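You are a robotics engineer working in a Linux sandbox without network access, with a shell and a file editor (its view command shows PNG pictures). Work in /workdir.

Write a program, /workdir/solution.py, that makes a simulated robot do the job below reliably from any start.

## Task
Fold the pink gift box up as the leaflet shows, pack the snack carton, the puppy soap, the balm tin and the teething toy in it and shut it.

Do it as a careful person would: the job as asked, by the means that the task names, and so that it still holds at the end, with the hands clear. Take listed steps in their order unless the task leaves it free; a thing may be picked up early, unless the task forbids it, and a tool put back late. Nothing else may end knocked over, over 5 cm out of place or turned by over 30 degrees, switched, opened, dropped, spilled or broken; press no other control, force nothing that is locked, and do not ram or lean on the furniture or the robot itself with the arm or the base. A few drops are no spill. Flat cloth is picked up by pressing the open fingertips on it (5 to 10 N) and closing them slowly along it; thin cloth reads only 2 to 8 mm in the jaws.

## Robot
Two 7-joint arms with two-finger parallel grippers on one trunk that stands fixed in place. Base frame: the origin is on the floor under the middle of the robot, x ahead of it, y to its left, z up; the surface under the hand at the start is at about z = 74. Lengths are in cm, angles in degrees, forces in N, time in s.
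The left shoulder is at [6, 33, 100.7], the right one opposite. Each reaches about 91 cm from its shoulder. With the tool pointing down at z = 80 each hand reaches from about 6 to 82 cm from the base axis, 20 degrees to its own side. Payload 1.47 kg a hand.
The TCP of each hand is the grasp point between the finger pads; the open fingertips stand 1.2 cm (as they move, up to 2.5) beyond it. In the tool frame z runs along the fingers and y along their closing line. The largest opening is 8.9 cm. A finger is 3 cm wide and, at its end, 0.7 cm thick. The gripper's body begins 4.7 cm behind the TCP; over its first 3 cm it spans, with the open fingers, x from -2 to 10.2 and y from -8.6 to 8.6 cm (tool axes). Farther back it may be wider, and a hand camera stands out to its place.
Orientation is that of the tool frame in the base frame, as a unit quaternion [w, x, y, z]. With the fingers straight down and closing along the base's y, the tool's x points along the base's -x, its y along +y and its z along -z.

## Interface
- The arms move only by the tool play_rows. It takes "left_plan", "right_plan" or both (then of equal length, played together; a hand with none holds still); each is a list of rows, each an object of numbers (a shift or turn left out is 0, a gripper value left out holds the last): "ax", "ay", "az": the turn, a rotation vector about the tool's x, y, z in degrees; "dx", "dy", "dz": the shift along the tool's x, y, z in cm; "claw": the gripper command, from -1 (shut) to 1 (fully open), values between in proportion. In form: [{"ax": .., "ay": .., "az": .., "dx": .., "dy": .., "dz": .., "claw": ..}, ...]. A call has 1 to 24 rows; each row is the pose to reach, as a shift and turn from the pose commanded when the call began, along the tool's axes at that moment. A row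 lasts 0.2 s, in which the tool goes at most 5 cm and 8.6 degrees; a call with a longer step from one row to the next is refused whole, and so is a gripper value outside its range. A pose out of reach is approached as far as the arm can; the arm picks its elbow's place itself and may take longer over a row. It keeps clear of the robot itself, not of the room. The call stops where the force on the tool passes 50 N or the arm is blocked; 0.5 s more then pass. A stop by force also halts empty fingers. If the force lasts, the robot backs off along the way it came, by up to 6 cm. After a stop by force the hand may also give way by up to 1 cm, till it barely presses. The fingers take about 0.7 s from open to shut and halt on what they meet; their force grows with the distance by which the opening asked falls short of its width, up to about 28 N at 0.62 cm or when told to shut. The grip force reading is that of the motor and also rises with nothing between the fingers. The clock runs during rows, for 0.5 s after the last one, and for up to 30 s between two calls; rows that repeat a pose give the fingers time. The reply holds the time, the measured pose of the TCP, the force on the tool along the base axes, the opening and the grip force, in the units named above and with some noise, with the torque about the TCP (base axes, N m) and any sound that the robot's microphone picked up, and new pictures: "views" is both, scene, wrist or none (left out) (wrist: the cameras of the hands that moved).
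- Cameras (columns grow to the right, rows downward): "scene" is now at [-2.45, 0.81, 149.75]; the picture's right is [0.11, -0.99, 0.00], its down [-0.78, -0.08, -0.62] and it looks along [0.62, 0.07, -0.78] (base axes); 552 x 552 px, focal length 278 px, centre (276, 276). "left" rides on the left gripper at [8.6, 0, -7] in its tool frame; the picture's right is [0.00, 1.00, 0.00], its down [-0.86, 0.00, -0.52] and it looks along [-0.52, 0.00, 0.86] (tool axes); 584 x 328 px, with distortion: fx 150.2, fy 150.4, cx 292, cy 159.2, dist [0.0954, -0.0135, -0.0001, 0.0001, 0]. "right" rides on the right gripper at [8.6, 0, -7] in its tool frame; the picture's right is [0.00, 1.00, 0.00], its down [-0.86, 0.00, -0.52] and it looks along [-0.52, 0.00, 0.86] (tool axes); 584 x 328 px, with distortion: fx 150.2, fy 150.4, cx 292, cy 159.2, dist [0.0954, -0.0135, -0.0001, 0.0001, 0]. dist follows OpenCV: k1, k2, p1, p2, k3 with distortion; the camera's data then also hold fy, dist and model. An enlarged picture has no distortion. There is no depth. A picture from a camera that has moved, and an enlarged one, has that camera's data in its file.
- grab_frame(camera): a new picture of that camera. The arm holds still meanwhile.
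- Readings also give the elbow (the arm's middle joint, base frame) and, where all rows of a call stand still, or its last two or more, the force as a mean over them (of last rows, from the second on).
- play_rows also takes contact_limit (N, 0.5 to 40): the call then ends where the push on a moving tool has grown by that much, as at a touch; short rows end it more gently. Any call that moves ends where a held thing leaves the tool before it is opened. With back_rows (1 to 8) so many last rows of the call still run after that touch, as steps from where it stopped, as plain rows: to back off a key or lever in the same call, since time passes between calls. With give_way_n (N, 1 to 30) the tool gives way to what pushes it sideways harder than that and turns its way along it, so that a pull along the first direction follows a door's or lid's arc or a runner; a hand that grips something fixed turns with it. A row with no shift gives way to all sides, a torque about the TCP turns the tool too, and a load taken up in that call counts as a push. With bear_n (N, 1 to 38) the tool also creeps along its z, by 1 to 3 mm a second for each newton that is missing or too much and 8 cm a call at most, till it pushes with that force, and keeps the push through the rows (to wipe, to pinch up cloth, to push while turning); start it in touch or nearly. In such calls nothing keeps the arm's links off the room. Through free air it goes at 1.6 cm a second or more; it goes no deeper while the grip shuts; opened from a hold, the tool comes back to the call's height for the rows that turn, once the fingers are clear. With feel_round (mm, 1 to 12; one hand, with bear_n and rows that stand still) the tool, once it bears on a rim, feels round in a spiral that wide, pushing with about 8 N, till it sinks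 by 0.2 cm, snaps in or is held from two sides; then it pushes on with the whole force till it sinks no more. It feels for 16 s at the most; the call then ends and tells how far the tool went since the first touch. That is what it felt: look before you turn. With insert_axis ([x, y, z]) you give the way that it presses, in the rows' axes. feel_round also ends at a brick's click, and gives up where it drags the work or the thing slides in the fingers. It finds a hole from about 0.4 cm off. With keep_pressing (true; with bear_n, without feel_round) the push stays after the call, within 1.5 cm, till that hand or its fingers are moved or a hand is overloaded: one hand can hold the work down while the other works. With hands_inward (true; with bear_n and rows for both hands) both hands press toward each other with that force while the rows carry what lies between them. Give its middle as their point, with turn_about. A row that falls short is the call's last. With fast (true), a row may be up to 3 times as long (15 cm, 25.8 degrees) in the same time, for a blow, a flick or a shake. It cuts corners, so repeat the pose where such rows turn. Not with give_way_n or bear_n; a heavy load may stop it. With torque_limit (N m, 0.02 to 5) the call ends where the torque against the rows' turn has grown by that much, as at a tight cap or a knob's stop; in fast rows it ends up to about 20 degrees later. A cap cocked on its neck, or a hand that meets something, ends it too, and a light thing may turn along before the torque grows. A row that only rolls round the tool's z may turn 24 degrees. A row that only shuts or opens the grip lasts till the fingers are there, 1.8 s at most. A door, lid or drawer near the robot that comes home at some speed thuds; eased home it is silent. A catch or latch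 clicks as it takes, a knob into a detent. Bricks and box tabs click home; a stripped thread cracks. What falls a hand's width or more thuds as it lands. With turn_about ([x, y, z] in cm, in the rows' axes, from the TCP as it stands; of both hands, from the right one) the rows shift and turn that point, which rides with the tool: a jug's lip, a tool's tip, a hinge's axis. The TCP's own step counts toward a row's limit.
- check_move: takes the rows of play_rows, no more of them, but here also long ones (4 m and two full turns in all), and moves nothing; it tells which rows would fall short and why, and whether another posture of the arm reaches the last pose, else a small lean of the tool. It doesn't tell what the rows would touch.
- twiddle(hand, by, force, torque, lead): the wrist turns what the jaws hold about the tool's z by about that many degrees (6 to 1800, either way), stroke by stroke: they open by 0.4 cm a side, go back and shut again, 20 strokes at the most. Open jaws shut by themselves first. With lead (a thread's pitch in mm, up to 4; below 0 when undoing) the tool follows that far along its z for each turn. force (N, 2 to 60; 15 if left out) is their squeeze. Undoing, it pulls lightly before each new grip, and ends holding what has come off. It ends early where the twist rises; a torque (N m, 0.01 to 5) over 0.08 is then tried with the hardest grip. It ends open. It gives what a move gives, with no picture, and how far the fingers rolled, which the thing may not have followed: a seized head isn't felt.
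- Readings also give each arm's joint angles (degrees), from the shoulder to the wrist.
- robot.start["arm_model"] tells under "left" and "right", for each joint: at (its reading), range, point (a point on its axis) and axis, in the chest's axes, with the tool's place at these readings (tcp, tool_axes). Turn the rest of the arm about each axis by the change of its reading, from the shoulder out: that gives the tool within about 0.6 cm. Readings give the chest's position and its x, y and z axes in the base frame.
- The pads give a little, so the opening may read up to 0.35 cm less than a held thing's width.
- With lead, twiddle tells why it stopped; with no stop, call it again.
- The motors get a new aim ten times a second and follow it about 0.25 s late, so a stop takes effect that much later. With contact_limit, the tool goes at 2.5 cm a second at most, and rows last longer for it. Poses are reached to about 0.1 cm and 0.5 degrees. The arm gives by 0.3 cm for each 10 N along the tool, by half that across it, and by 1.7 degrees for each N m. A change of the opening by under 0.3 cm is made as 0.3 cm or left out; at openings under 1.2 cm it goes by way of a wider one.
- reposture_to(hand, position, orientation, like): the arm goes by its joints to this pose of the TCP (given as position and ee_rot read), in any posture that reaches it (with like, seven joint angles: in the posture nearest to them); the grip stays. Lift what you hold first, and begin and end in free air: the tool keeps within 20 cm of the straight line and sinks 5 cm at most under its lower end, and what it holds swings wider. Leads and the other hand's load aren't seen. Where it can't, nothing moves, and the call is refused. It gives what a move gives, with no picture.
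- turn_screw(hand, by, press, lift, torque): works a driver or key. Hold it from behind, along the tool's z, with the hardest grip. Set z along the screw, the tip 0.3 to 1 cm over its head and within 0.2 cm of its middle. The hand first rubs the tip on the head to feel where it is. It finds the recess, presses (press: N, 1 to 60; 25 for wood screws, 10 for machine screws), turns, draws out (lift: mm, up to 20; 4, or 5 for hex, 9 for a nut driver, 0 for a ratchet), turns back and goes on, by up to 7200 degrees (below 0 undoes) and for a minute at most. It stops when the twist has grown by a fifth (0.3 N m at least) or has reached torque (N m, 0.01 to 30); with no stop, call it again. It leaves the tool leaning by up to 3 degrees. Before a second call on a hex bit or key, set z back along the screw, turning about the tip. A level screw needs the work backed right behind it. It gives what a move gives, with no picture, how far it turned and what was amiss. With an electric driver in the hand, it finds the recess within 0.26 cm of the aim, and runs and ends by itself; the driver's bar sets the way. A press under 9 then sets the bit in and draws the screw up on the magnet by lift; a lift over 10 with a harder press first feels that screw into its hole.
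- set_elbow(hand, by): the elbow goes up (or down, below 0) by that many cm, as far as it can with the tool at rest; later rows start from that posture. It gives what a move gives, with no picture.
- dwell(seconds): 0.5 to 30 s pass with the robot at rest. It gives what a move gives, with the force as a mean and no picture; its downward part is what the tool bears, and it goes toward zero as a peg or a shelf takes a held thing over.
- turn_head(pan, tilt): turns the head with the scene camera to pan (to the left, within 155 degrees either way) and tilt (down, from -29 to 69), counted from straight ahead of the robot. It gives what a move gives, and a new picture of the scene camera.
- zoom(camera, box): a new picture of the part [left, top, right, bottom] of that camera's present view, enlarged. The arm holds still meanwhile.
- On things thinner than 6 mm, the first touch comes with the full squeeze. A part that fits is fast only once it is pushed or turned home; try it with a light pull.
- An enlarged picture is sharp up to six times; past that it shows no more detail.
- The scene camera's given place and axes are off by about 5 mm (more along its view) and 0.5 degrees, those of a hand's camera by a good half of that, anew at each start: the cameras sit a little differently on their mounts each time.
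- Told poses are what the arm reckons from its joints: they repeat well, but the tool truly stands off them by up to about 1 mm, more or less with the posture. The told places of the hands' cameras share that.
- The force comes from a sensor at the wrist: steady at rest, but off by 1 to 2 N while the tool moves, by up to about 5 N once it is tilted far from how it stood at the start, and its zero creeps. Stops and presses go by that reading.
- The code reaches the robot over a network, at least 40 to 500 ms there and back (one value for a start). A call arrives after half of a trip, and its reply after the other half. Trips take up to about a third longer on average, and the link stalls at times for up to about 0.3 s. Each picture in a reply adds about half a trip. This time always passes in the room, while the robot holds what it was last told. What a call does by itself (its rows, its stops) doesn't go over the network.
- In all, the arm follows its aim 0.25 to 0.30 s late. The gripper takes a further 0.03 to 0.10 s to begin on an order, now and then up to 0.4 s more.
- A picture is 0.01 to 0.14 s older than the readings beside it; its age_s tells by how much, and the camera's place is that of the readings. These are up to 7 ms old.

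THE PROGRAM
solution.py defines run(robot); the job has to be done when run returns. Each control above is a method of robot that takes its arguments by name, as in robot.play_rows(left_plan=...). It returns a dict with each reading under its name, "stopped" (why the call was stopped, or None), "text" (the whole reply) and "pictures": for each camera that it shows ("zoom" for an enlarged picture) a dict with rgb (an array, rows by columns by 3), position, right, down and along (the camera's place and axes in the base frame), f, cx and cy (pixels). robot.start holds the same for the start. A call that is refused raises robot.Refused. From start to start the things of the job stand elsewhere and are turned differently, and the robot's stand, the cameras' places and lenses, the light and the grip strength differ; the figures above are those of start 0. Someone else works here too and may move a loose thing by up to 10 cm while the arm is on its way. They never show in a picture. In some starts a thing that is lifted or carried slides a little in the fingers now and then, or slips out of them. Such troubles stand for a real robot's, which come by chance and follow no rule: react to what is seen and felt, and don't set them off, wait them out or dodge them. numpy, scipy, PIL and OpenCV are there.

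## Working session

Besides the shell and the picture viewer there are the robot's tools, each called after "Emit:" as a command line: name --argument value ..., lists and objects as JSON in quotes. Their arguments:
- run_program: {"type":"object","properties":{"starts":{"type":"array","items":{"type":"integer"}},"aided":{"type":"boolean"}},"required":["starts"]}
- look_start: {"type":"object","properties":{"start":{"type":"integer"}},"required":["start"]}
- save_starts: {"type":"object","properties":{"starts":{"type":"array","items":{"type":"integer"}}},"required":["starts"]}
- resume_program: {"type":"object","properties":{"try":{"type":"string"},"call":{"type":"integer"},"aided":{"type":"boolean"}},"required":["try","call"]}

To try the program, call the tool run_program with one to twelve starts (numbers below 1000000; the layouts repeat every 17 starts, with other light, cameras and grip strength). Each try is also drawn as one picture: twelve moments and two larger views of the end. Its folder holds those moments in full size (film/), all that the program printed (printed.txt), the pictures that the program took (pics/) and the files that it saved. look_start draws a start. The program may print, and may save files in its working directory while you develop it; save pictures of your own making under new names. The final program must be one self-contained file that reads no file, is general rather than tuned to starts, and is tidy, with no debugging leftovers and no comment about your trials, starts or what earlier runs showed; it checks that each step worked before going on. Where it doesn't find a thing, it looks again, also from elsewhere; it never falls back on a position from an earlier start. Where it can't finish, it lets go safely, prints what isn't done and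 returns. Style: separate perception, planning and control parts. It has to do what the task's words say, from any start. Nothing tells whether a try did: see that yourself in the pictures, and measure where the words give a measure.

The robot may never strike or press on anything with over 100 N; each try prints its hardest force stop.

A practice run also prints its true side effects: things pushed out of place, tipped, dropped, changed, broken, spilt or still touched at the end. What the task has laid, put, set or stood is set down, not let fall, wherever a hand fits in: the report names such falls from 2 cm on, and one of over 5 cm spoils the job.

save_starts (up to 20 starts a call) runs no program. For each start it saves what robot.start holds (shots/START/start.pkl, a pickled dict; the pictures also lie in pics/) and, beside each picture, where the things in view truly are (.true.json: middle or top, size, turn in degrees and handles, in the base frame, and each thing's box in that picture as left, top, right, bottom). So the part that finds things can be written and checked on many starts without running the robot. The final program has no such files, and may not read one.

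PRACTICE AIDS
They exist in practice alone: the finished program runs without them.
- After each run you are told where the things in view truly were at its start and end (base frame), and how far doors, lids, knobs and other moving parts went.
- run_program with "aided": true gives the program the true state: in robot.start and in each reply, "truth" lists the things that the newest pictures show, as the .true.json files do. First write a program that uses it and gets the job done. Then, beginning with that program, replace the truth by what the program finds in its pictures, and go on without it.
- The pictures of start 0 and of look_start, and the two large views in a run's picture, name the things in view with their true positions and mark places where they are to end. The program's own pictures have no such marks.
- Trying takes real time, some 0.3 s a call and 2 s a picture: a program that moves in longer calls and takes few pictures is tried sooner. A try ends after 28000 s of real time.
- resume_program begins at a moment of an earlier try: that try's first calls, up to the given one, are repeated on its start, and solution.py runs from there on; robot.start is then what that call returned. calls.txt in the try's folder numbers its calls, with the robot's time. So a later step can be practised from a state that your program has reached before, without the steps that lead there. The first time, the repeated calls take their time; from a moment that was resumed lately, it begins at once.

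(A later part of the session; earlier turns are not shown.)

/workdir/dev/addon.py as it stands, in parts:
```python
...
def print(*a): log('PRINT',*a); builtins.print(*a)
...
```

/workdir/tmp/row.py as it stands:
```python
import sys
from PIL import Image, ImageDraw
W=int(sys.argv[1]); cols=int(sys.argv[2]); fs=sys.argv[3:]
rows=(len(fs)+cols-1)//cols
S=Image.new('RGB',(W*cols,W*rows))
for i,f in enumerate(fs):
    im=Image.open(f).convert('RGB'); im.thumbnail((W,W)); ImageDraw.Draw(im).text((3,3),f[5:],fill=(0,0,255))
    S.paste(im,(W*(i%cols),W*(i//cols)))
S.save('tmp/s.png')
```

Emit:
resume_program --try "073_start7003" --call 184 --aided true

```text
start 7003: the program ran to its end; ended at 476 s after 12 calls; force stops 0; side effects: gift box right side is still touched; gift box right inner is still touched; gift box left side is still touched; gift box left inner is still touched; picture: runs/074_start7003/film.png
truly, at the start (base frame, cm): pink gift box middle [58.9, 27.9, 74.1], turned -104.0 degrees; snack carton middle [58.5, -15.0, 75.8], turned -108.0 degrees; pink gift box inside top [59.3, 27.8, 74.3], turned -104.0 degrees; puppy soap middle [66.1, -13.4, 75.7], turned -101.0 degrees; balm tin middle [52.9, -9.4, 75.7], turned -105.0 degrees; teething toy middle [45.8, -11.3, 75.7], turned -100.0 degrees; gift goods board middle [55.9, -12.8, 74.6], turned -105.0 degrees; pink gift box right front ear middle [47.8, 19.2, 74.1], turned to -0.0 degrees (shut 90.0, open 0.0); pink gift box front wall middle [50.3, 30.0, 74.1], turned to 0.0 degrees (shut 90.0, open 0.0); pink gift box right outer wall middle [56.1, 16.5, 74.1], turned to -0.0 degrees (shut 90.0, open 0.0); pink gift box right wall top middle [55.3, 13.3, 74.1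], turned to 0.0 degrees (shut 90.0, open 0.0); pink gift box right inner wall middle [54.6, 10.3, 74.1], turned to 0.0 degrees (shut 90.0, open 0.0); pink gift box left front ear middle [53.1, 40.7, 74.1], turned to -0.0 degrees (shut 90.0, open 0.0); pink gift box right back ear middle [64.7, 15.1, 74.1], turned to 0.0 degrees (shut 90.0, open 0.0); pink gift box left outer wall middle [61.6, 39.3, 74.1], turned to -0.0 degrees (shut 90.0, open 0.0); pink gift box back wall middle [67.4, 25.8, 74.1], turned to -0.0 degrees (shut 90.0, open 0.0)
truly, at the end (base frame, cm): pink gift box middle [42.0, 25.8, 74.2], turned -91.0 degrees; pink gift box inside top [42.4, 25.8, 74.3], turned -91.0 degrees; balm tin middle [52.9, -9.4, 75.7], turned -105.0 degrees; teething toy middle [45.8, -11.3, 75.7], turned -100.0 degrees; pink gift box left wall top middle [42.2, 34.3, 80.0], turned to 91.4 degrees (shut 90.0, open 0.0); pink gift box left front ear middle [38.9, 34.4, 76.9], turned to 89.5 degrees (shut 90.0, open 0.0); pink gift box right wall top middle [41.8, 17.2, 80.0], turned to 82.3 degrees (shut 90.0, open 0.0); pink gift box left inner wall middle [42.2, 34.0, 77.1], turned to 89.1 degrees (shut 90.0, open 0.0); pink gift box left outer wall middle [42.2, 34.7, 77.1], turned to 89.6 degrees (shut 90.0, open 0.0); pink gift box right outer wall middle [41.8, 16.9, 77.1], turned to 88.9 degrees (shut 90.0, open 0.0); pink gift box right inner wall middle [41.8, 18.2, 77.3], turned to 84.8 degrees (shut 90.0, open 0.0); pink gift box left back ear middle [45.5, 34.2, 77.0], turned to 89.5 degrees (shut 90.0, open 0.0); pink gift box right back ear middle [45.1, 17.2, 77.0], turned to 89.5 degrees (shut 90.0, open 0.0); pink gift box front wall middle [36.0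, 25.9, 77.0], turned to 89.4 degrees (shut 90.0, open 0.0); pink gift box left lid wing middle [48.2, 35.5, 85.8], turned to 0.0 degrees (shut 90.0, open 0.0); pink gift box right lid wing middle [47.8, 15.8, 85.8], turned to -1.4 degrees (shut 90.0, open 0.0)
truly, parts that move: pink gift box right front ear turns from 90 (shut) to 0 (open) degrees: -0 at the start, -50.3 to 152.1 on the way, 90 at the end; pink gift box front wall turns from 90 (shut) to 0 (open) degrees: 0 at the start, -0.1 to 152.3 on the way, 89.4 at the end; pink gift box right outer wall turns from 90 (shut) to 0 (open) degrees: -0 at the start, -0 to 90.4 on the way, 88.9 at the end; pink gift box right wall top turns from 90 (shut) to 0 (open) degrees: 0 at the start, -0.4 to 127.4 on the way, 82.3 at the end; pink gift box right inner wall turns from 90 (shut) to 0 (open) degrees: 0 at the start, 0 to 84.8 on the way, 84.8 at the end; pink gift box left front ear turns from 90 (shut) to 0 (open) degrees: -0 at the start, -50.3 to 153.8 on the way, 89.5 at the end; pink gift box right back ear turns from 90 (shut) to 0 (open) degrees: 0 at the start, -33.5 to 146.8 on the way, 89.5 at the end; pink gift box left outer wall turns from 90 (shut) to 0 (open) degrees: -0 at the start, -0 to 90.5 on the way, 89.6 at the end
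believed [41.86 26.01 75.55] -89.8 true ([42.0, 26.1, 74.2], -91.0)
start w3.17 tip [ 7.27 -2.49  3.31] F [ 0. -2.  6.] Fo [ 1.  3. -0.] [90.4, 100.0, 40.3, None, 90.0] 89.4 None [42.0, 26.1, 74.2] -91.0 c 0
shut w2.11 tip [ 7.57 -2.44  3.16] F [ -2. -10.   6.] Fo [ 2.  8. -0.] [90.3, 99.1, 59.1, None, 89.9] 89.4 None [42.1, 26.3, 74.2] -91.0 c 0
rock 0 w1.99 tip [ 8.2  -2.55  3.16] F [-1.  3.  4.] Fo [ 0. -3. -0.] [89.0, 98.2, 62.1, None, 89.5] 89.4 None [42.0, 25.8, 74.2] -91.0 c 0
rock 4 w1.80 tip [ 8.28 -2.55  3.2 ] F [0. 3. 5.] Fo [ 0. -2. -0.] [88.9, 88.7, 75.4, None, 89.5] 89.4 None [42.0, 25.8, 74.2] -91.0 c 0
rock 3 w1.68 tip [ 8.31 -2.51  3.2 ] F [0. 2. 5.] Fo [ 0. -2. -0.] [88.9, 82.9, 83.8, None, 89.5] 89.4 None [42.0, 25.9, 74.2] -91.0 c 0
rock -5 w1.63 tip [ 8.33 -2.54  3.26] F [0. 6. 6.] Fo [ 0. -4. -0.] [88.9, 82.7, 84.2, None, 89.5] 89.4 None [42.0, 25.8, 74.2] -91.0 c 0
rock 0 w1.63 tip [ 8.34 -2.54  3.27] F [1. 5. 6.] Fo [-0. -4. -0.] [88.9, 82.4, 84.7, None, 89.5] 89.4 None [42.0, 25.8, 74.2] -91.0 c 0
```

```bash
cd /workdir && cat > dev/x10.py <<'E'
def run(robot):
    builtins.print(robot.start['stopped']); builtins.print(robot.start['text'])
    robot.grab_frame(camera='scene')
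E
./mk x1 x9 x10
```

```text
2034 solution.py
```

Emit:
resume_program --try "073_start7003" --call 184 --aided true

```text
start 7003: the program ran to its end; ended at 466 s after 1 calls; force stops 0; side effects: gift box right side is still touched; gift box right inner is still touched; gift box left side is still touched; gift box left inner is still touched; picture: runs/075_start7003/film.png
truly, at the start (base frame, cm): pink gift box middle [58.9, 27.9, 74.1], turned -104.0 degrees; snack carton middle [58.5, -15.0, 75.8], turned -108.0 degrees; pink gift box inside top [59.3, 27.8, 74.3], turned -104.0 degrees; puppy soap middle [66.1, -13.4, 75.7], turned -101.0 degrees; balm tin middle [52.9, -9.4, 75.7], turned -105.0 degrees; teething toy middle [45.8, -11.3, 75.7], turned -100.0 degrees; gift goods board middle [55.9, -12.8, 74.6], turned -105.0 degrees; pink gift box right front ear middle [47.8, 19.2, 74.1], turned to -0.0 degrees (shut 90.0, open 0.0); pink gift box front wall middle [50.3, 30.0, 74.1], turned to 0.0 degrees (shut 90.0, open 0.0); pink gift box right outer wall middle [56.1, 16.5, 74.1], turned to -0.0 degrees (shut 90.0, open 0.0); pink gift box right wall top middle [55.3, 13.3, 74.1], turned to 0.0 degrees (shut 90.0, open 0.0); pink gift box right inner wall middle [54.6, 10.3, 74.1], turned to 0.0 degrees (shut 90.0, open 0.0); pink gift box left front ear middle [53.1, 40.7, 74.1], turned to -0.0 degrees (shut 90.0, open 0.0); pink gift box right back ear middle [64.7, 15.1, 74.1], turned to 0.0 degrees (shut 90.0, open 0.0); pink gift box left outer wall middle [61.6, 39.3, 74.1], turned to -0.0 degrees (shut 90.0, open 0.0); pink gift box back wall middle [67.4, 25.8, 74.1], turned to -0.0 degrees (shut 90.0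, open 0.0)
truly, at the end (base frame, cm): pink gift box middle [42.0, 26.1, 74.2], turned -91.0 degrees; pink gift box inside top [42.4, 26.0, 74.3], turned -91.0 degrees; puppy soap middle [66.1, -13.4, 75.7], turned -101.0 degrees; teething toy middle [45.8, -11.3, 75.7], turned -100.0 degrees; pink gift box left front ear middle [38.9, 34.6, 76.9], turned to 89.6 degrees (shut 90.0, open 0.0); pink gift box left wall top middle [42.2, 34.5, 80.0], turned to 91.2 degrees (shut 90.0, open 0.0); pink gift box right front ear middle [38.5, 17.6, 76.9], turned to 90.0 degrees (shut 90.0, open 0.0); pink gift box right wall top middle [41.8, 17.6, 79.9], turned to 100.0 degrees (shut 90.0, open 0.0); pink gift box left inner wall middle [42.2, 34.2, 77.1], turned to 89.3 degrees (shut 90.0, open 0.0); pink gift box left outer wall middle [42.2, 34.9, 77.1], turned to 90.0 degrees (shut 90.0, open 0.0); pink gift box right inner wall middle [41.9, 19.7, 77.6], turned to 40.3 degrees (shut 90.0, open 0.0); pink gift box right outer wall middle [41.8, 17.2, 77.1], turned to 90.4 degrees (shut 90.0, open 0.0); pink gift box left back ear middle [45.5, 34.5, 77.0], turned to 89.6 degrees (shut 90.0, open 0.0); pink gift box right back ear middle [45.2, 17.5, 77.0], turned to 90.0 degrees (shut 90.0, open 0.0); pink gift box front wall middle [36.1, 26.2, 77.0], turned to 89.4 degrees (shut 90.0, open 0.0); pink gift box left lid wing middle [48.2, 35.8, 85.9], turned to 0.0 degrees (shut 90.0, open 0.0)
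truly, parts that move: pink gift box right front ear turns from 90 (shut) to 0 (open) degrees: -0 at the start, -0 to 90 on the way, 90 at the end; pink gift box front wall turns from 90 (shut) to 0 (open) degrees: 0 at the start, 0 to 89.4 on the way, 89.4 at the end; pink gift box right outer wall turns from 90 (shut) to 0 (open) degrees: -0 at the start, -0 to 90.4 on the way, 90.4 at the end; pink gift box right wall top turns from 90 (shut) to 0 (open) degrees: 0 at the start, 0 to 100 on the way, 100 at the end; pink gift box right inner wall turns from 90 (shut) to 0 (open) degrees: 0 at the start, 0 to 40.3 on the way, 40.3 at the end; pink gift box left front ear turns from 90 (shut) to 0 (open) degrees: -0 at the start, -0 to 89.6 on the way, 89.6 at the end; pink gift box right back ear turns from 90 (shut) to 0 (open) degrees: 0 at the start, 0 to 90 on the way, 90 at the end; pink gift box left outer wall turns from 90 (shut) to 0 (open) degrees: -0 at the start, -0 to 90 on the way, 90 at the end
None
t: 465.7
left_position: [39.48, 34.61, 79.61]
left_ee_rot: [0.0, 0.991, -0.011, 0.13]
left_ft_force: [0.9, 3.2, -0.4]
left_wrist_torque: [0.13, -0.08, 0.05]
left_width: 0.96
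left_gripper_force: 28.1
left_joint angles: [-8.4, -10.2, 8.6, 168.3, 13.4, 6.9, -14.1]
left_elbow: [6.02, 32.2, 130.51]
right_position: [38.73, 18.45, 79.66]
right_ee_rot: [-0.059, 0.989, -0.009, 0.135]
right_ft_force: [0.3, -2.5, 5.8]
right_wrist_torque: [-0.13, 0.04, 0.04]
right_width: 3.17
right_gripper_force: 2.7
right_joint angles: [41.8, 68.8, 55.0, 58.2, 111.2, -68.2, -85.6]
right_elbow: [24.31, -10.89, 108.5]
right hand out of reach, approached as far as the arm can: row 10 (row 10: the arm would meet the other arm; short by 0.4 cm and 5.0 degrees)
right joints allow a turn about the tool's z of: [40.0, -90.0]
chest position: [-0.04, 0.01, 100.7]
chest axes: [[1.0, 0.0, 0.0001], [0.0, 1.0, 0.0], [-0.0001, 0.0, 1.0]]
head pan, tilt: [2.5, 58.8]
```

```bash
cd /workdir && sed -n 150,246p src/b_models.py; for d in runs/05[4-9]_* runs/06[0-2]_*; do [ -f $d/detail.txt ] && echo "$(basename $d) $(grep 'work' $d/log.txt | head -1 | cut -c1-40) $(grep ' roll_side R' $d/detail.txt | tail -1 | sed 's/.*|//')  $(grep ' pinch_side L' $d/detail.txt | tail -1 | sed 's/.*|//')"; done; grep -h "other arm" runs/0[4-6]*/log.txt | cut -c1-150 | sed 's/^[0-9]* //' | sort | uniq -c | sort -rn | head -20
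```

```text
CARTON = Good('snack carton', [oblong(7, 4.2)], 2.0, (-72, -30), (0.36, 0.25), True, -27)
SOAP = Good('puppy soap', [oblong(6, 4)], 1.9, (-170, -100), (0.1, 0.1), True, -135)
TIN = Good('balm tin', [disc(2.2)], 1.8, (100, 170), (0.1, 0.1), True, 125)
TOY = Good('teething toy', [oblong(5.5, 1.5), *(disc(0.75, knob) for knob in oblong(5.5, 1.4))], 1.8,
           (-95, -71), (0.33, 0.3), False, -80)

OPEN = 8.9
HAND_CAMERA = Pose(vec(8.6, 0, -7), np.column_stack([Y, vec(-0.855, 0, -0.519), vec(-0.519, 0, 0.855)]))


def tip_depth(w):
    """How far the fingertips stand beyond the TCP at an opening."""
    return np.sqrt(5.5 ** 2 - (w / 2 - 0.9) ** 2) - 3.0


def tip_corners(w=0, fingers=(1, -1)):
    """Corners of the fingertips and of the plates on their backs, from the point between the tips."""
    corners = ((1.4, 0, 0.12), (1.4, 0.66, 0), (0.75, 1.25, 0.9))
    return np.array([(sx * x, finger * (w / 2 + y), -z)
                     for finger in fingers for sx in (-1, 1) for x, y, z in corners])


def chain(a, b, radius):
    """A row of balls (x, y, z, radius); a hull is a list of balls that together cover something."""
    return [(*(a + (b - a) * t), radius) for t in sweep(0, 1, 0.6 * radius / norm(b - a))]


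def hand_hull(pose):
    def on_hand(*point):
        return pose.p + pose.R @ vec(*point)

    balls = [(*on_hand(0, 0, -9), 6), (*on_hand(-4.4, 0, -10), 3.2)]
    balls += chain(on_hand(9, 0, -8.3), on_hand(3.5, 0, -12.5), 2.5)
    for finger in (1, -1):
        root = on_hand(0, finger * (pose.w / 2 + 0.8), -2)
        balls += chain(on_hand(0, finger * (pose.w / 2 + 0.3), 1.4), root, 2.1)
        balls += chain(root, on_hand(0, finger * (pose.w / 2 + 4), -5.5), 2.1)
    return balls


class Arm:
    """Kinematics of one arm."""

    def __init__(self, side, model, chest):
        self.side, self.zero, self.limits = side, np.array(model['at']), np.array(model['range'])
        self.points, self.axes = np.array(model['point']) + chest, unit(np.array(model['axis']))
        self.tcp = np.array(model['tcp']) + chest
        self.tool = Rotation.from_matrix(np.array(model['tool_axes']).T).as_matrix()

    def forward(self, joints):
        """The tool's pose, and a point and the direction of each joint's axis."""
        R, offset, points, axes = np.eye(3), np.zeros(3), [], []
        turns = Rotation.from_rotvec(self.axes * np.radians(joints - self.zero)[:, None]).as_matrix()
        for point, axis, turn in zip(self.points, self.axes, turns):
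            points.append(R @ point + offset)
            axes.append(R @ axis)
            R, offset = R @ turn, offset + R @ (point - turn @ point)
        return Pose(R @ self.tcp + offset, R @ self.tool), np.array(points), np.array(axes)

    def solve(self, pose, joints, margin):
        """Joint angles near the given ones that reach a pose, or None."""
        for _ in range(40):
            tool, points, axes = self.forward(joints)
            error = np.r_[pose.p - tool.p, 30 * np.radians(to_turn(pose.R @ tool.R.T))]
            if norm(error) < 0.02:
                return joints
            J = np.vstack([np.cross(axes, tool.p - points).T, 30 * axes.T])
            step = np.degrees(J.T @ np.linalg.solve(J @ J.T + 4 * np.eye(6), error))
            step *= min(1, 20 / np.abs(step).max())
            joints = np.clip(joints + step, self.limits[:, 0] + margin, self.limits[:, 1] - margin)
        return None

    def _solutions(self, pose, elbows, wrists, margin):
        swing = self.side * bearing(pose.p - self.points[0])
        for q3, q5, q7 in itertools.product(elbows, wrists, (-120, 0, 120)):
            joints = self.solve(pose, vec(swing - 0.7 * q3, 35, q3, 100, q5, 70, q7), margin)
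            if joints is not None:
                yield joints

    def reaches(self, pose):
        """Whether the arm gets to a pose with its elbow up and with play left in the wrist."""
        return any(abs(q[2]) < 40 and abs(q[6]) < 170 for q in self._solutions(pose, (-10,), (0,), 0))

    def posture(self, pose):
        """Joint angles for a pose, with the elbow up and slightly out and far from the limits, or None."""
        def strain(q):
            return (0.5 * abs(q[2] + 20) + 0.1 * abs(q[4]) + 3 * max(0, 15 - q[5]) + max(0, -20 - q[1])
                    + max(0, abs(q[6]) - 100) + max(0, abs(q[0]) - 140))

        return min(self._solutions(pose, (0, -40, 40), (0, -70, 70), 4), key=strain, default=None)

    def forearm_hull(self, joints):
        tool, points, _ = self.forward(joints)
        return chain(points[3], points[5], 7) + chain(points[5], tool.p - 9 * tool.R[:, 2], 6)


054_start31    
055_start31    
056_start34 edge 45.2 -90.0 work [47.2 18. ] e(0.36  81,34,-31,110,6,31,52  38,0,-30,157,-14,8,20
056_start35 edge 49.8 -90.0 work [51.8 18. ] e(-0.06 70,39,-24,100,4,35,49  26,8,-17,146,2,10,5
056_start36 edge 39.6 -90.0 work [41.6 21. ] e(-0.38 94,37,-38,110,13,34,54  -12,-10,23,167,16,7,-6
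056_start40 edge 40.5 -90.2 work [42.49 17.99] e(0.4 93,32,-38,117,10,31,53  -26,-10,45,165,24,7,-6
056_start42 edge 39.6 -90.2 work [41.59 17.99] e(-0. 93,34,-38,115,11,31,53  -12,-8,25,165,6,7,4
056_start43 edge 39.4 -90.0 work [41.4 18. ] e(-0.58 94,32,-39,117,11,30,54  -23,-10,41,165,19,7,-3
056_start44 edge 39.5 -89.6 work [41.51 18.01] e(-0. 94,32,-39,118,11,30,53  -11,-8,26,166,4,7,8
056_start49 edge 40.2 -89.4 work [42.22 18.02] e(0.2 95,33,-40,117,13,30,51  -16,-9,32,166,9,6,5
056_start56 edge 39.3 -89.8 work [41.31 18.01] e(-0. 94,32,-39,117,11,30,53  -22,-11,41,167,21,7,-3
056_start63 edge 39.8 -90.2 work [41.8  19.99] e(-0. 94,36,-38,112,12,33,54  -8,-9,18,167,9,6,-1
057_start56     b=resume(robot); b.work=Frame(**b.bo   
058_start56    
059_start37 edge 39.2 -89.6 work [41.21 18.01] e(-0. 91,32,-36,117,8,30,53  -20,-11,37,167,18,8,0
059_start38 edge 39.4 -90.0 work [41.4 18. ] e(-0.62 92,33,-37,115,10,30,53  -23,-10,40,166,17,8,0
059_start45 edge 40.5 -90.4 work [42.49 17.99] e(0.4 95,34,-39,116,12,32,54  -25,-11,43,166,25,8,-8
059_start47 edge 44.7 -90.2 work [46.69 17.99] e(-0. 80,35,-30,109,6,31,51  1,0,6,156,-12,8,18
059_start48 edge 39.6 -89.6 work [41.61 18.01] e(-0. 93,33,-38,116,11,31,53  -22,-9,39,165,17,7,-1
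059_start50 edge 39.3 -89.4 work [41.24 26.02] e(-0. 98,46,-44,99,24,40,48  -8,-9,9,167,14,7,-14
059_start52 edge 50.1 -90.6 work [52.08 17.98] e(0.1 71,39,-25,100,4,35,51  7,6,0,147,-6,10,10
059_start58 edge 39.8 -89.8 work [41.81 18.01] e(-0. 93,32,-38,117,10,30,53  -23,-11,41,166,19,8,-1
059_start60 edge 39.6 -90.0 work [41.6 18. ] e(-0.16 91,33,-37,115,11,31,52  -16,-8,30,166,9,6,4
059_start66 edge 39.9 -90.2 work [41.89 17.99] e(-0. 93,33,-37,116,11,30,53  -16,-10,31,167,14,7,0
060_start58    
061_start58 edge 39.8 -89.8 work [41.81 18.01] e(-0. 93,32,-37,117,10,30,53  -22,-11,40,166,19,8,-2
061_start67 edge 39.6 -90.0 work [41.6 25. ] e(-0.38   
061_start68 edge 44.8 -90.2 work [46.79 17.99] e(-0. 82,34,-32,111,7,31,52  44,0,-36,157,-12,8,18
061_start69 edge 50.0 -90.2 work [51.99 17.99] e(0.0 78,42,-33,99,15,36,43  9,7,-2,147,-7,10,12
061_start73 edge 39.8 -90.0 work [41.8 18. ] e(-0.25 91,33,-36,116,9,30,52  -24,-10,41,166,17,7,0
061_start74 edge 40.3 -90.6 work [42.28 17.98] e(0.3   
061_start76 edge 38.9 -89.4 work [40.92 18.52] e(-1. 93,34,-38,115,12,31,51  -24,-11,41,167,22,7,-4
061_start77 edge 39.4 -90.0 work [41.4 18. ] e(-0.53 91,32,-36,115,10,31,53  -26,-10,43,165,19,8,-2
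062_start50 edge 39.3 -89.4 work [41.24 26.02] e(-0. 92,43,-37,100,16,39,53  -8,-9,10,166,10,7,-10
062_start67 edge 39.6 -90.0 work [41.6 25. ] e(-0.39 91,43,-36,99,14,39,54  -8,-8,9,166,11,7,-11
062_start74 edge 40.3 -90.6 work [42.28 17.98] e(0.2 91,33,-36,116,9,30,52  -26,-10,44,166,24,7,-5
062_start84 edge 39.8 -90.0 work [41.8 25. ] e(-0.34 91,43,-35,99,14,39,54  -7,-9,8,167,11,6,-11
      2 set_front_wall.travel right hand out of reach, approached as far as the arm can: row 11 (row 11: the arm would meet the other arm; short by 2.0 cm 
      1 set_front_wall.travel right hand out of reach, approached as far as the arm can: row 12 (row 12: the arm would meet the other arm; short by 2.3 cm 
      1 set_front_wall.travel right hand out of reach, approached as far as the arm can: row 12 (row 12: the arm would meet the other arm; short by 2.0 cm 
      1 set_front_wall.travel right hand out of reach, approached as far as the arm can: row 11 (row 11: the arm would meet the other arm; short by 1.9 cm 
      1 set_front_wall.park right hand out of reach, approached as far as the arm can: row 1 (row 1: the arm would meet the other arm; short by 1.5 cm and 
      1 set_front_wall.park right hand out of reach, approached as far as the arm can: row 1 (row 1: the arm would meet the other arm; short by 1.3 cm and 
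      1 set_front_wall right hand out of reach, approached as far as the arm can: row 2 (row 2: the arm would meet the other arm; short by 1.3 cm and 0.0 d
      1 set_front_wall right hand out of reach, approached as far as the arm can: row 2 (row 2: the arm would meet the other arm; short by 0.7 cm and 0.0 d
      1 set_front_wall right hand out of reach, approached as far as the arm can: row 1 (row 1: the arm would meet the other arm; short by 3.0 cm and 5.0 d
      1 set_front_wall right hand out of reach, approached as far as the arm can: row 1 (row 1: the arm would meet the other arm; short by 2.9 cm and 4.0 d
      1 set_front_wall right hand out of reach, approached as far as the arm can: row 1 (row 1: the arm would meet the other arm; short by 2.6 cm and 4.0 d
      1 set_front_wall right hand out of reach, approached as far as the arm can: row 1 (row 1: the arm would meet the other arm; short by 2.0 cm and 2.0 d
      1 set_front_wall right hand out of reach, approached as far as the arm can: row 1 (row 1: the arm would meet the other arm; short by 0.5 cm and 1.0 d
      1 set_front_wall right hand out of reach, approached as far as the arm can: row 1 (row 1: the arm would meet the other arm; short by 0.4 cm and 1.0 
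      1 set_front_wall right hand out of reach, approached as far as the arm can: row 1 (row 1: the arm would meet the other arm; short by 0.4 cm and 0.0 d
      1 pack.realign.fetch.bring_box.pinch_front.hover.travel left hand out of reach, approached as far as the arm can: row 4 (row 4: the arm would meet t
      1 pack.realign.fetch.bring_box.pinch_front stopped in row 2 (left hand): the force on the tool changed by as much as was asked (hand on the other ar
      1 pack.realign.fetch.bring_box.pinch_front left hand out of reach, approached as far as the arm can: row 2 (row 2: the arm would meet the other arm;
      1 pack.realign.fetch.bring_box.pinch_front left hand out of reach, approached as far as the arm can: row 1 (row 1: the arm would meet the other arm;
```

```bash
cd /workdir && ls runs/075_start7003/pics runs/075_start7003/film | head -30; python3 tmp/row.py 552 2 $(ls runs/075_start7003/pics/*scene.png | tail -1) $(ls runs/075_start7003/film/*.png | tail -1)
```

```text
runs/075_start7003/film:
00_463s.png
01_463s.png
02_463s.png
03_466s.png
04_466s.png
05_466s.png
06_466s.png
07_466s.png
08_466s.png
09_466s.png
10_466s.png
11_466s.png

runs/075_start7003/pics:
225_scene.json
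225_scene.png
```

View /workdir/tmp/s.png

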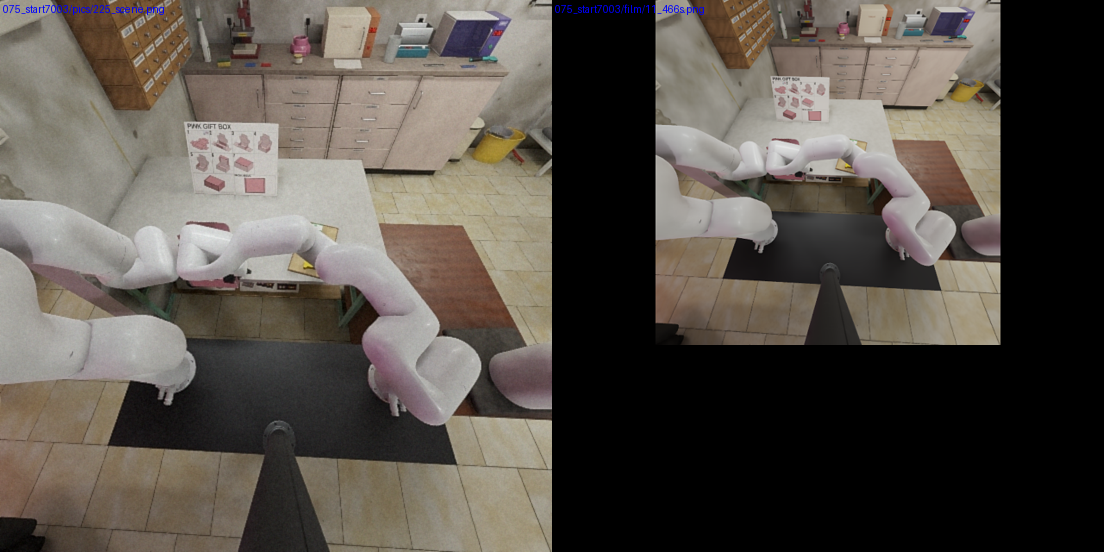

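```bash
cd /workdir && grep -v '^#' runs/062_start84/detail.txt | grep ' R ' | sed 's/ F[-0-9,]* w[0-9.]*//; s/ [A-Za-z]*=[-0-9]*//g; s/ box([^)]*)//' | awk '$1<215' | head -110; cp tmp/s.png tmp/s0.png; python3 tmp/row.py 400 3 runs/073_start7003/film/0[4-9]*.png; cp tmp/s.png tmp/s1.png; cp tmp/s0.png tmp/s.png
```

```text
3 _survey.survey.stand_aside R |-2,-20,-10,131,-3,68,79
4 _survey.survey.stand_aside R |-2,-20,-9,131,-4,68,79
29 calibrate R |-2,-20,-9,131,-4,68,79
30 calibrate.travel R |39,37,27,62,-16,83,154
32 calibrate.park.travel R |17,-14,20,128,19,57,88
33 calibrate.park R |61,-14,-20,128,7,55,98
34 calibrate.park R |61,-15,-20,129,7,54,98
39 start_back_wall.hover.travel R |70,26,-9,110,21,32,75
42 start_back_wall R |69,33,-6,110,24,24,73
43 start_back_wall R |68,34,-6,110,24,24,72
45 start_back_wall R |69,32,-6,110,23,25,73
46 start_back_wall R |70,28,-8,110,21,29,75
47 start_back_wall.travel R |65,37,-11,97,42,30,113
48 start_back_wall R |63,42,-8,96,45,27,109
49 start_back_wall R |63,42,-8,96,45,26,109
52 start_back_wall R |63,41,-9,96,44,27,110
54 set_back_wall.hold.press.hover.travel R |54,17,-7,128,52,23,92
56 set_back_wall.hold.press.ease R |51,25,-5,123,57,22,85
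57 set_back_wall.hold.press R |50,25,-4,122,58,22,84
73 park R |54,16,-9,125,45,28,97
74 park R |55,9,-12,123,36,35,106
75 park.travel R |53,-6,-12,139,15,38,91
76 set_front_wall.travel R |86,23,-11,120,-67,30,131
77 set_front_wall R |87,33,-13,117,-76,26,143
78 set_front_wall R |85,38,-14,113,-80,23,147
79 set_front_wall R |72,27,-8,116,-60,20,117
80 set_front_wall R |67,33,-8,112,-57,15,113
82 set_front_wall R |80,28,-12,117,-70,23,131
83 set_front_wall R |80,19,-8,120,-61,29,122
84 set_front_wall.park R |80,18,-7,120,-60,30,120
85 set_front_wall.park.travel R |53,-2,-11,141,20,31,87
87 fold_ear.travel R |39,34,-14,92,47,63,91
88 fold_ear.ease R |40,48,-9,82,51,56,92
89 fold_ear.ease R |40,50,-9,79,50,56,94
90 fold_ear R |62,34,-3,113,75,0,76
91 fold_ear R |97,50,-44,104,41,20,124
93 fold_ear R |40,32,13,114,82,8,60
94 fold_ear R |39,14,9,128,71,14,72
95 fold_ear R |32,2,5,140,72,22,63
97 fold_ear.travel R |61,13,1,131,3,16,149
98 fold_ear.ease R |60,23,2,131,6,6,148
99 fold_ear R |55,33,1,104,2,38,145
100 fold_ear R |57,35,0,99,1,42,147
102 fold_ear R |53,30,3,113,5,29,141
103 fold_ear R |52,18,2,114,5,40,141
104 fold_ear R |47,4,0,131,8,38,132
106 park R |47,1,0,129,7,43,133
107 park.travel R |43,-5,-3,137,17,39,87
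112 hold.press.hover.travel R |54,26,2,105,26,29,125
114 hold.press.ease R |50,39,6,102,31,20,117
115 hold.press R |50,40,6,101,31,19,116
154  R |50,40,5,101,30,20,116
167  R |49,26,3,109,29,27,117
168 park R |50,20,1,108,26,34,122
169 park.travel R |43,-5,-1,137,17,38,89
175 roll_side.touch_side_edge.travel R |44,6,1,138,17,27,31
176 roll_side.touch_side_edge R |43,13,3,139,22,19,26
177 roll_side.touch_side_edge R |40,20,6,138,26,13,22
178 roll_side.touch_side_edge R |42,21,5,137,25,13,24
179 roll_side R |55,16,-5,124,2,39,50
180 roll_side R |55,16,-5,123,2,40,50
181 roll_side R |30,24,25,128,59,8,-5
183 roll_side R |5,33,40,127,116,24,-76
184 roll_side R |43,25,18,121,60,0,-1
185 roll_side R |83,30,-25,115,26,15,40
186 roll_side R |91,43,-35,99,14,39,54
187 lock_side R |91,42,-35,100,15,38,54
188 lock_side R |91,41,-35,102,14,37,54
189 lock_side R |91,40,-35,104,15,34,53
190 lock_side R |91,40,-35,104,15,34,53
191 lock_side R |91,40,-35,104,15,34,53
192 lock_side R |91,40,-35,104,15,34,53
193 lock_side R |91,40,-35,104,15,35,53
194 lock_side R |96,32,-39,106,10,39,56
196 lock_side R |91,36,-37,101,11,41,53
197 lock_side R |90,36,-36,101,12,40,53
198 lock_side R |91,36,-37,102,11,40,54
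201  R |95,29,-40,101,7,47,57
202  R |105,2,-49,127,-15,43,67
203 park.travel R |88,-1,-57,131,17,42,78
204 park R |65,0,-34,131,18,42,78
205 park R |65,0,-34,131,18,42,78
211 pack.search R |63,-6,-32,127,12,51,83
212 pack.search R |73,-15,-41,132,-22,46,-40
213 pack.search R |79,-23,-47,137,-44,45,-105
```

View /workdir/tmp/s1.png

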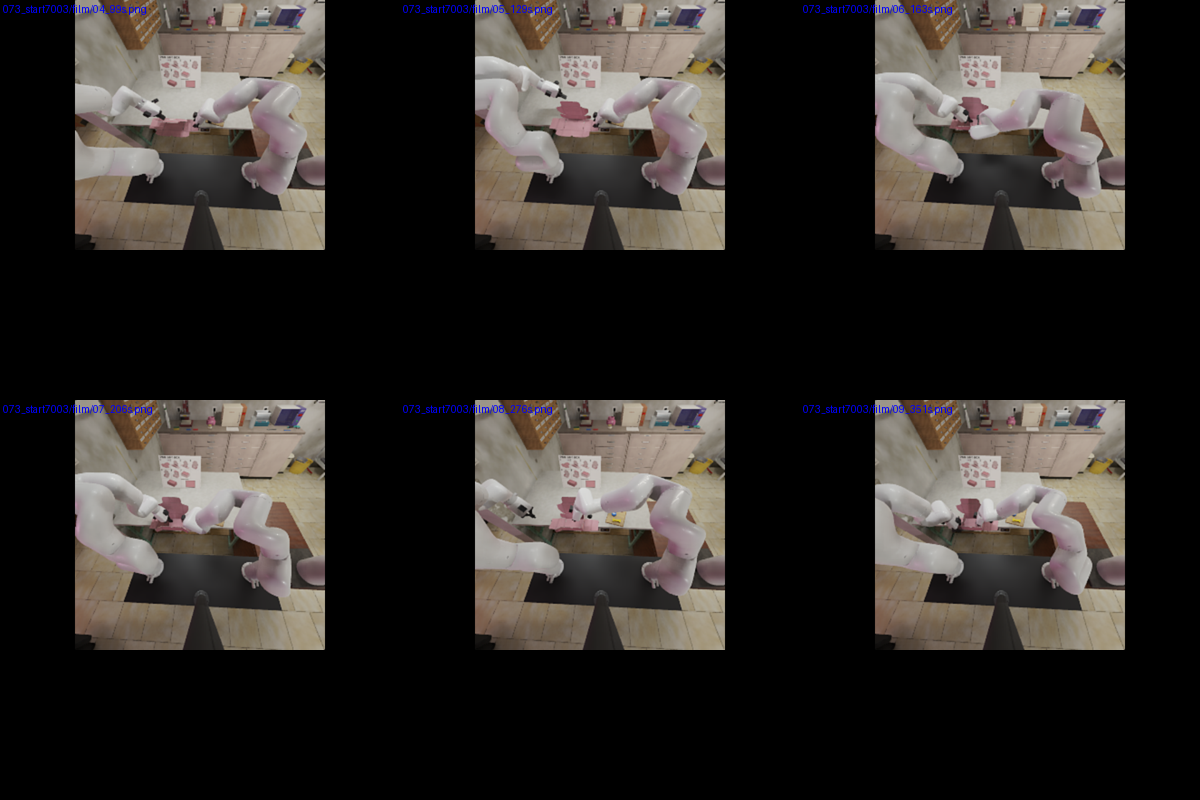

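```bash
cd /workdir; cat tmp/dry.py; for d in runs/059_start50 runs/062_start50 runs/062_start67 runs/056_start36 runs/056_start40 runs/056_start34 runs/061_start69 runs/059_start52; do echo $d; grep ' roll_side.* [RL] ' $d/detail.txt | sed 's/.* \([RL]\) .*|/\1 /' | tr '\n' ';' ; echo; done
```

```text
# kinematic dry run with stubbed perception: python3 tmp/dry.py 1 5 ...
exec(open('/workdir/tmp/off.py').read())
import inspect
def who():
    f=inspect.currentframe(); o=[]
    while f:
        if type(f.f_locals.get('self')).__name__ in('Bench','Folder','Packer','Closer') and f.f_code.co_name not in('move','shift','run','<lambda>'): o.append(f.f_code.co_name)
        f=f.f_back
    return '.'.join(o[::-1])
class Fake:
    class Refused(Exception): pass
    def __init__(s,n):
        s.start=pickle.load(open('/workdir/shots/%d/start.pkl'%n,'rb')); s.r={k:v for k,v in s.start.items() if k!='pictures'}; s.r['t']=0; s.n=0; s.seen=set()
        s.arm={h:Arm(sd,s.start['arm_model'][h],vec(*s.start['chest position'])) for sd,h in HAND.items()}
    def set(s,h,q,w=None):
        P=s.arm[h].forward(q)[0]; s.r[h+'_joint angles']=q; s.r[h+'_position']=P.p; s.r[h+'_ee_rot']=np.roll(Rotation.from_matrix(P.R).as_quat(),1); s.r[h+'_gripper_force']=10
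        if w is not None: s.r[h+'_width']=w
    def note(s,*a):
        if (who(),a[:2]) not in s.seen: s.seen.add((who(),a[:2])); print('  ',s.n,who(),*a)
    def play_rows(s,left_plan=None,right_plan=None,**k):
        h='left' if left_plan else 'right'; rows=left_plan or right_plan; q=np.array(s.r[h+'_joint angles']); A=s.arm[h]; P=A.forward(q)[0]; s.n+=1
        lp,lR=np.zeros(3),np.eye(3); text=''; stop=None; assert len(rows)<=24
        json.dumps([rows,k])
        for i,r in enumerate(rows):
            d=vec(r['dx'],r['dy'],r['dz']); R=from_turn(vec(r['ax'],r['ay'],r['az']))
            if norm(d-lp)>5 or norm(to_turn(lR.T@R))>8.6: raise Exception('step')
            lp,lR=d,R; G=Pose(P.p+P.R@d,P.R@R); q2=A.solve(G,q,0); w=(r['claw']+1)/2*OPEN
            if q2 is None: text='out of reach'; s.note(h,'unreachable',G.p,q.round())
            else: q=q2
            if abs(q[6])>165 or abs(q[0])>160: s.note(h,'near limit',q.round())
            low=(G.p+(tip_corners(w)+tip_depth(w)*Z)@G.R.T)[:,2].min()
            if low<TABLE-.05 and G.p[0]>EDGE-1.5: s.note(h,'below table',G.p)
            W=who()
            if w<.1 and ('lock_side' in W or 'pinch_side' in W): w=.95
            if w<.1 and ('pinch_front' in W or 'fold_flap' in W): w=.27
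            if w<.1 and 'fold_wing' in W: w=.71
            if 'pick' in W or 'lay' in W: w+=.3*any(abs(w+.35-x.width)<.02 for x in SLOTS.values())
            s.set(h,q,w); s.r['t']+=.2
            if k.get('contact_limit')==1.5 and i==12: stop='touch'; text='stopped in row 13'; break
        s.r['t']+=.9
        return {**s.r,'text':text+' click','stopped':stop}
    def reposture_to(s,hand,like,**k): s.swing(hand,np.array(like)); s.set(hand,np.array(like)); s.n+=1; s.r['t']+=4; return {**s.r,'text':'','stopped':None}
    def swing(s,h,q1):
        q0=np.array(s.r[h+'_joint angles']); P=np.array([s.arm[h].forward(q0+(q1-q0)*t)[0].p for t in np.linspace(0,1,11)]); dev=norm(P-np.linspace(P[0],P[-1],11)).max(); sink=min(P[0,2],P[-1,2])-P[:,2].min()
        if (dev>9 or sink>1.5) and 'survey' not in who(): s.note(h,'swing %.0f sink %.1f'%(dev,sink),q0.round(),q1.round())
    def dwell(s,seconds): s.r['t']+=seconds; s.n+=1; return {**s.r,'text':'','stopped':None}
    def zoom(s,camera,box): s.n+=1; return {'pictures':{'zoom':s.start['pictures']['scene']},'text':''}
def measure_box(b,v,u): return b.changed({n:max(b[n],30) for n in u if n=='back'})
def agreement(b,v): return 1
def looks_shut(b,v): return True
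Clutter.distance=lambda s,p: np.full(p.shape[:-1],9.)
def find_table_edge(v): return Frame(EDGE,20,-90)
def fit_box(b,*a,**k): return b
for n in map(int,sys.argv[1:]):
    T={t['name']:t for t in (lambda j:j if isinstance(j,list) else j['things'])(json.load(open(glob.glob('/workdir/shots/%d/pics/*scene.true.json'%n)[0])))}
    def search_box(b,v): t=T['pink gift box']; return b.changed(dict(x=t['centre'][0],y=t['centre'][1],yaw=t['yaw']))
    def find_good(g,v,c,*a):
        t=T[g.name]
        if 'is_packed' in who() or 'inspect' in who():
            s=SLOTS[g.name]; m=c.points.max(axis=(0,1))-15; return Sighting(g,1,Frame(m[0]+s.v,m[1]-s.u,-90+(s.across or 0),74.26),'box')
        return Sighting(g,1,Frame(*t['centre'][:2],t['yaw'],74.8),'board')
    EDGE={0:45.5,1:50.4}.get(n,39.6); r=Fake(n); print('start',n); run(r); print('  calls',r.n,'t %.0f'%r.r['t'])
runs/059_start50
L -6,0,-28,143,13,45,-45;L -6,8,-27,143,21,38,-52;L -8,16,-23,142,30,32,-59;L -7,15,-22,144,30,31,-58;L -1,-6,-23,153,-4,32,-21;L 0,-7,-22,153,-4,33,-20;L 0,7,-28,145,39,51,-60;L -13,28,-27,129,50,80,-78;L 1,-4,-22,152,48,46,-60;L 6,-13,-11,162,46,23,-48;L -17,-6,19,168,4,3,-2;R 76,7,-31,137,25,29,25;R 72,15,-25,137,37,23,15;R 67,22,-18,135,48,19,6;R 67,23,-18,134,47,20,8;R 83,19,-33,124,16,39,39;R 83,19,-33,123,16,40,40;R 60,23,-7,126,76,19,-15;R 48,25,-4,130,118,42,-63;R 65,25,-6,118,77,8,-12;R 92,32,-34,114,38,17,32;R 98,46,-44,99,24,40,48;
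runs/062_start50
L -8,0,-26,142,13,45,-45;L -8,8,-24,143,21,38,-51;L -7,16,-24,142,31,32,-59;L -6,15,-23,144,31,32,-58;L 0,-5,-24,153,-4,32,-21;L 0,-7,-23,153,-5,33,-20;L 1,8,-29,145,39,51,-60;L -12,28,-28,129,50,80,-78;L 2,-3,-23,152,48,46,-60;L 6,-13,-12,162,46,23,-47;L -18,-6,19,168,1,2,0;R 51,6,-6,138,19,28,29;R 53,13,-7,139,28,20,21;R 49,20,-2,137,35,14,15;R 50,21,-2,136,34,14,16;R 64,16,-15,124,6,39,46;R 65,17,-15,123,6,40,46;R 42,23,12,127,66,13,-10;R 26,27,18,129,115,33,-67;R 47,25,12,120,66,3,-6;R 84,30,-27,116,28,15,38;R 92,43,-37,100,16,39,53;
runs/062_start67
L -5,0,-29,142,13,45,-45;L -5,8,-27,143,22,38,-52;L -5,16,-26,142,32,33,-61;L -4,16,-25,143,32,32,-60;L 2,-6,-27,153,-5,32,-20;L 3,-7,-26,153,-6,33,-18;L 4,8,-32,145,40,51,-60;L -10,29,-30,129,50,81,-79;L 5,-4,-26,152,48,45,-60;L 9,-13,-15,162,44,23,-46;L -16,-6,18,168,1,2,0;R 44,6,0,138,18,27,30;R 44,13,2,139,22,19,26;R 41,20,5,138,26,13,22;R 45,21,3,136,28,13,22;R 58,16,-8,124,3,39,48;R 58,17,-8,123,3,40,49;R 33,24,21,128,61,10,-6;R 12,31,32,128,116,27,-73;R 43,25,16,121,60,1,-2;R 83,30,-26,115,26,15,40;R 91,43,-36,99,14,39,54;
runs/056_start36
L -13,-5,-15,148,13,43,-40;L -12,3,-15,149,19,35,-45;L -12,11,-12,149,28,28,-52;L -12,10,-12,150,28,27,-51;L -8,-9,-8,157,-2,32,-15;L -8,-10,-7,157,-2,33,-14;L -3,3,-17,150,41,46,-56;L -15,22,-19,136,51,73,-75;L -2,-7,-9,156,54,42,-57;L 3,-14,1,164,54,21,-45;L -27,-8,39,168,5,2,6;R 40,0,1,145,19,26,26;R 40,8,2,146,26,18,20;R 37,16,6,145,32,11,13;R 38,17,6,143,31,12,16;R 51,10,-4,133,1,36,48;R 52,10,-4,132,1,36,48;R 32,18,19,134,72,12,-17;R 19,23,20,136,115,36,-71;R 35,21,24,127,77,0,-20;R 82,23,-25,125,27,10,37;R 94,37,-38,110,13,34,54;
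runs/056_start40
L -35,-7,11,150,18,43,-39;L -34,1,11,152,20,33,-41;L -34,9,11,152,22,24,-43;L -33,9,12,153,22,24,-43;L -29,-11,18,158,6,31,-17;L -28,-12,19,159,7,32,-17;L -23,1,7,152,43,43,-53;L -33,20,2,140,49,65,-71;L -20,-8,14,157,60,41,-58;L -13,-14,26,163,63,22,-46;L -40,-9,61,167,15,3,4;R 32,-2,5,149,20,27,22;R 32,6,7,149,27,18,15;R 30,14,10,148,34,11,8;R 31,15,10,147,33,11,11;R 43,7,0,137,0,35,46;R 44,7,0,136,0,36,47;R 29,16,19,137,74,14,-21;R 16,21,18,140,111,39,-70;R 31,18,25,130,84,2,-28;R 79,20,-23,130,25,8,36;R 93,32,-38,117,10,31,53;
runs/056_start34
L 23,0,-44,142,17,43,-34;L 25,11,-45,142,32,38,-46;L 20,20,-38,141,44,34,-56;L 21,19,-37,142,44,34,-54;L 35,-2,-46,149,-3,32,-8;L 35,-3,-45,149,-4,33,-6;L 33,13,-48,142,53,51,-57;L 11,32,-40,130,64,83,-76;L 34,0,-39,148,59,40,-55;L 39,-5,-30,155,48,17,-37;L 41,2,-33,157,-23,6,31;R 19,4,13,140,17,29,20;R 19,12,14,141,19,21,17;R 19,19,15,140,20,14,15;R 20,20,14,139,19,14,16;R 34,13,6,129,-2,37,43;R 34,13,6,128,-2,38,44;R 13,22,31,132,54,13,-10;R -14,35,48,131,96,23,-68;R 20,23,31,127,60,3,-12;R 65,23,-14,124,22,10,33;R 81,34,-31,110,6,31,52;
runs/061_start69
L -22,8,3,131,15,44,-32;L -22,15,3,132,17,37,-34;L -22,22,4,132,18,31,-36;L -22,21,4,133,19,31,-35;L -11,6,1,138,0,35,-10;L -10,6,1,138,0,35,-9;L -19,16,6,133,39,45,-45;L -31,30,7,121,48,67,-61;L -19,8,13,138,54,40,-51;L -11,4,17,145,47,20,-37;L 17,9,-9,147,-14,8,21;R 40,12,-10,129,22,33,14;R 42,18,-10,130,29,27,8;R 39,25,-6,129,34,22,3;R 40,26,-6,128,34,22,4;R 54,21,-18,118,10,41,31;R 54,21,-17,117,9,42,32;R 33,25,5,122,59,23,-14;R 15,30,14,123,96,39,-58;R 37,26,8,117,63,13,-14;R 65,30,-19,113,30,16,24;R 78,42,-33,100,15,36,43;R 78,42,-33,99,15,36,43;
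runs/059_start52
L -23,9,3,131,15,45,-32;L -23,15,3,132,16,37,-34;L -23,22,4,132,18,31,-36;L -22,21,5,132,18,30,-35;L -11,6,2,138,0,35,-11;L -11,6,2,138,0,35,-10;L -20,16,7,133,38,46,-46;L -32,31,7,121,47,67,-61;L -20,8,14,138,53,40,-52;L -12,4,18,145,47,20,-39;L 16,8,-8,148,-15,8,21;R 16,11,15,131,13,31,22;R 16,18,15,132,13,23,22;R 17,25,14,132,12,17,21;R 18,25,14,131,12,17,22;R 31,20,7,119,-3,41,42;R 31,20,7,118,-3,41,43;R 8,28,32,125,38,13,1;R -30,61,67,128,52,-1,-40;R 19,28,27,120,44,5,0;R 56,28,-9,114,18,14,34;R 71,39,-25,100,4,35,51;
```

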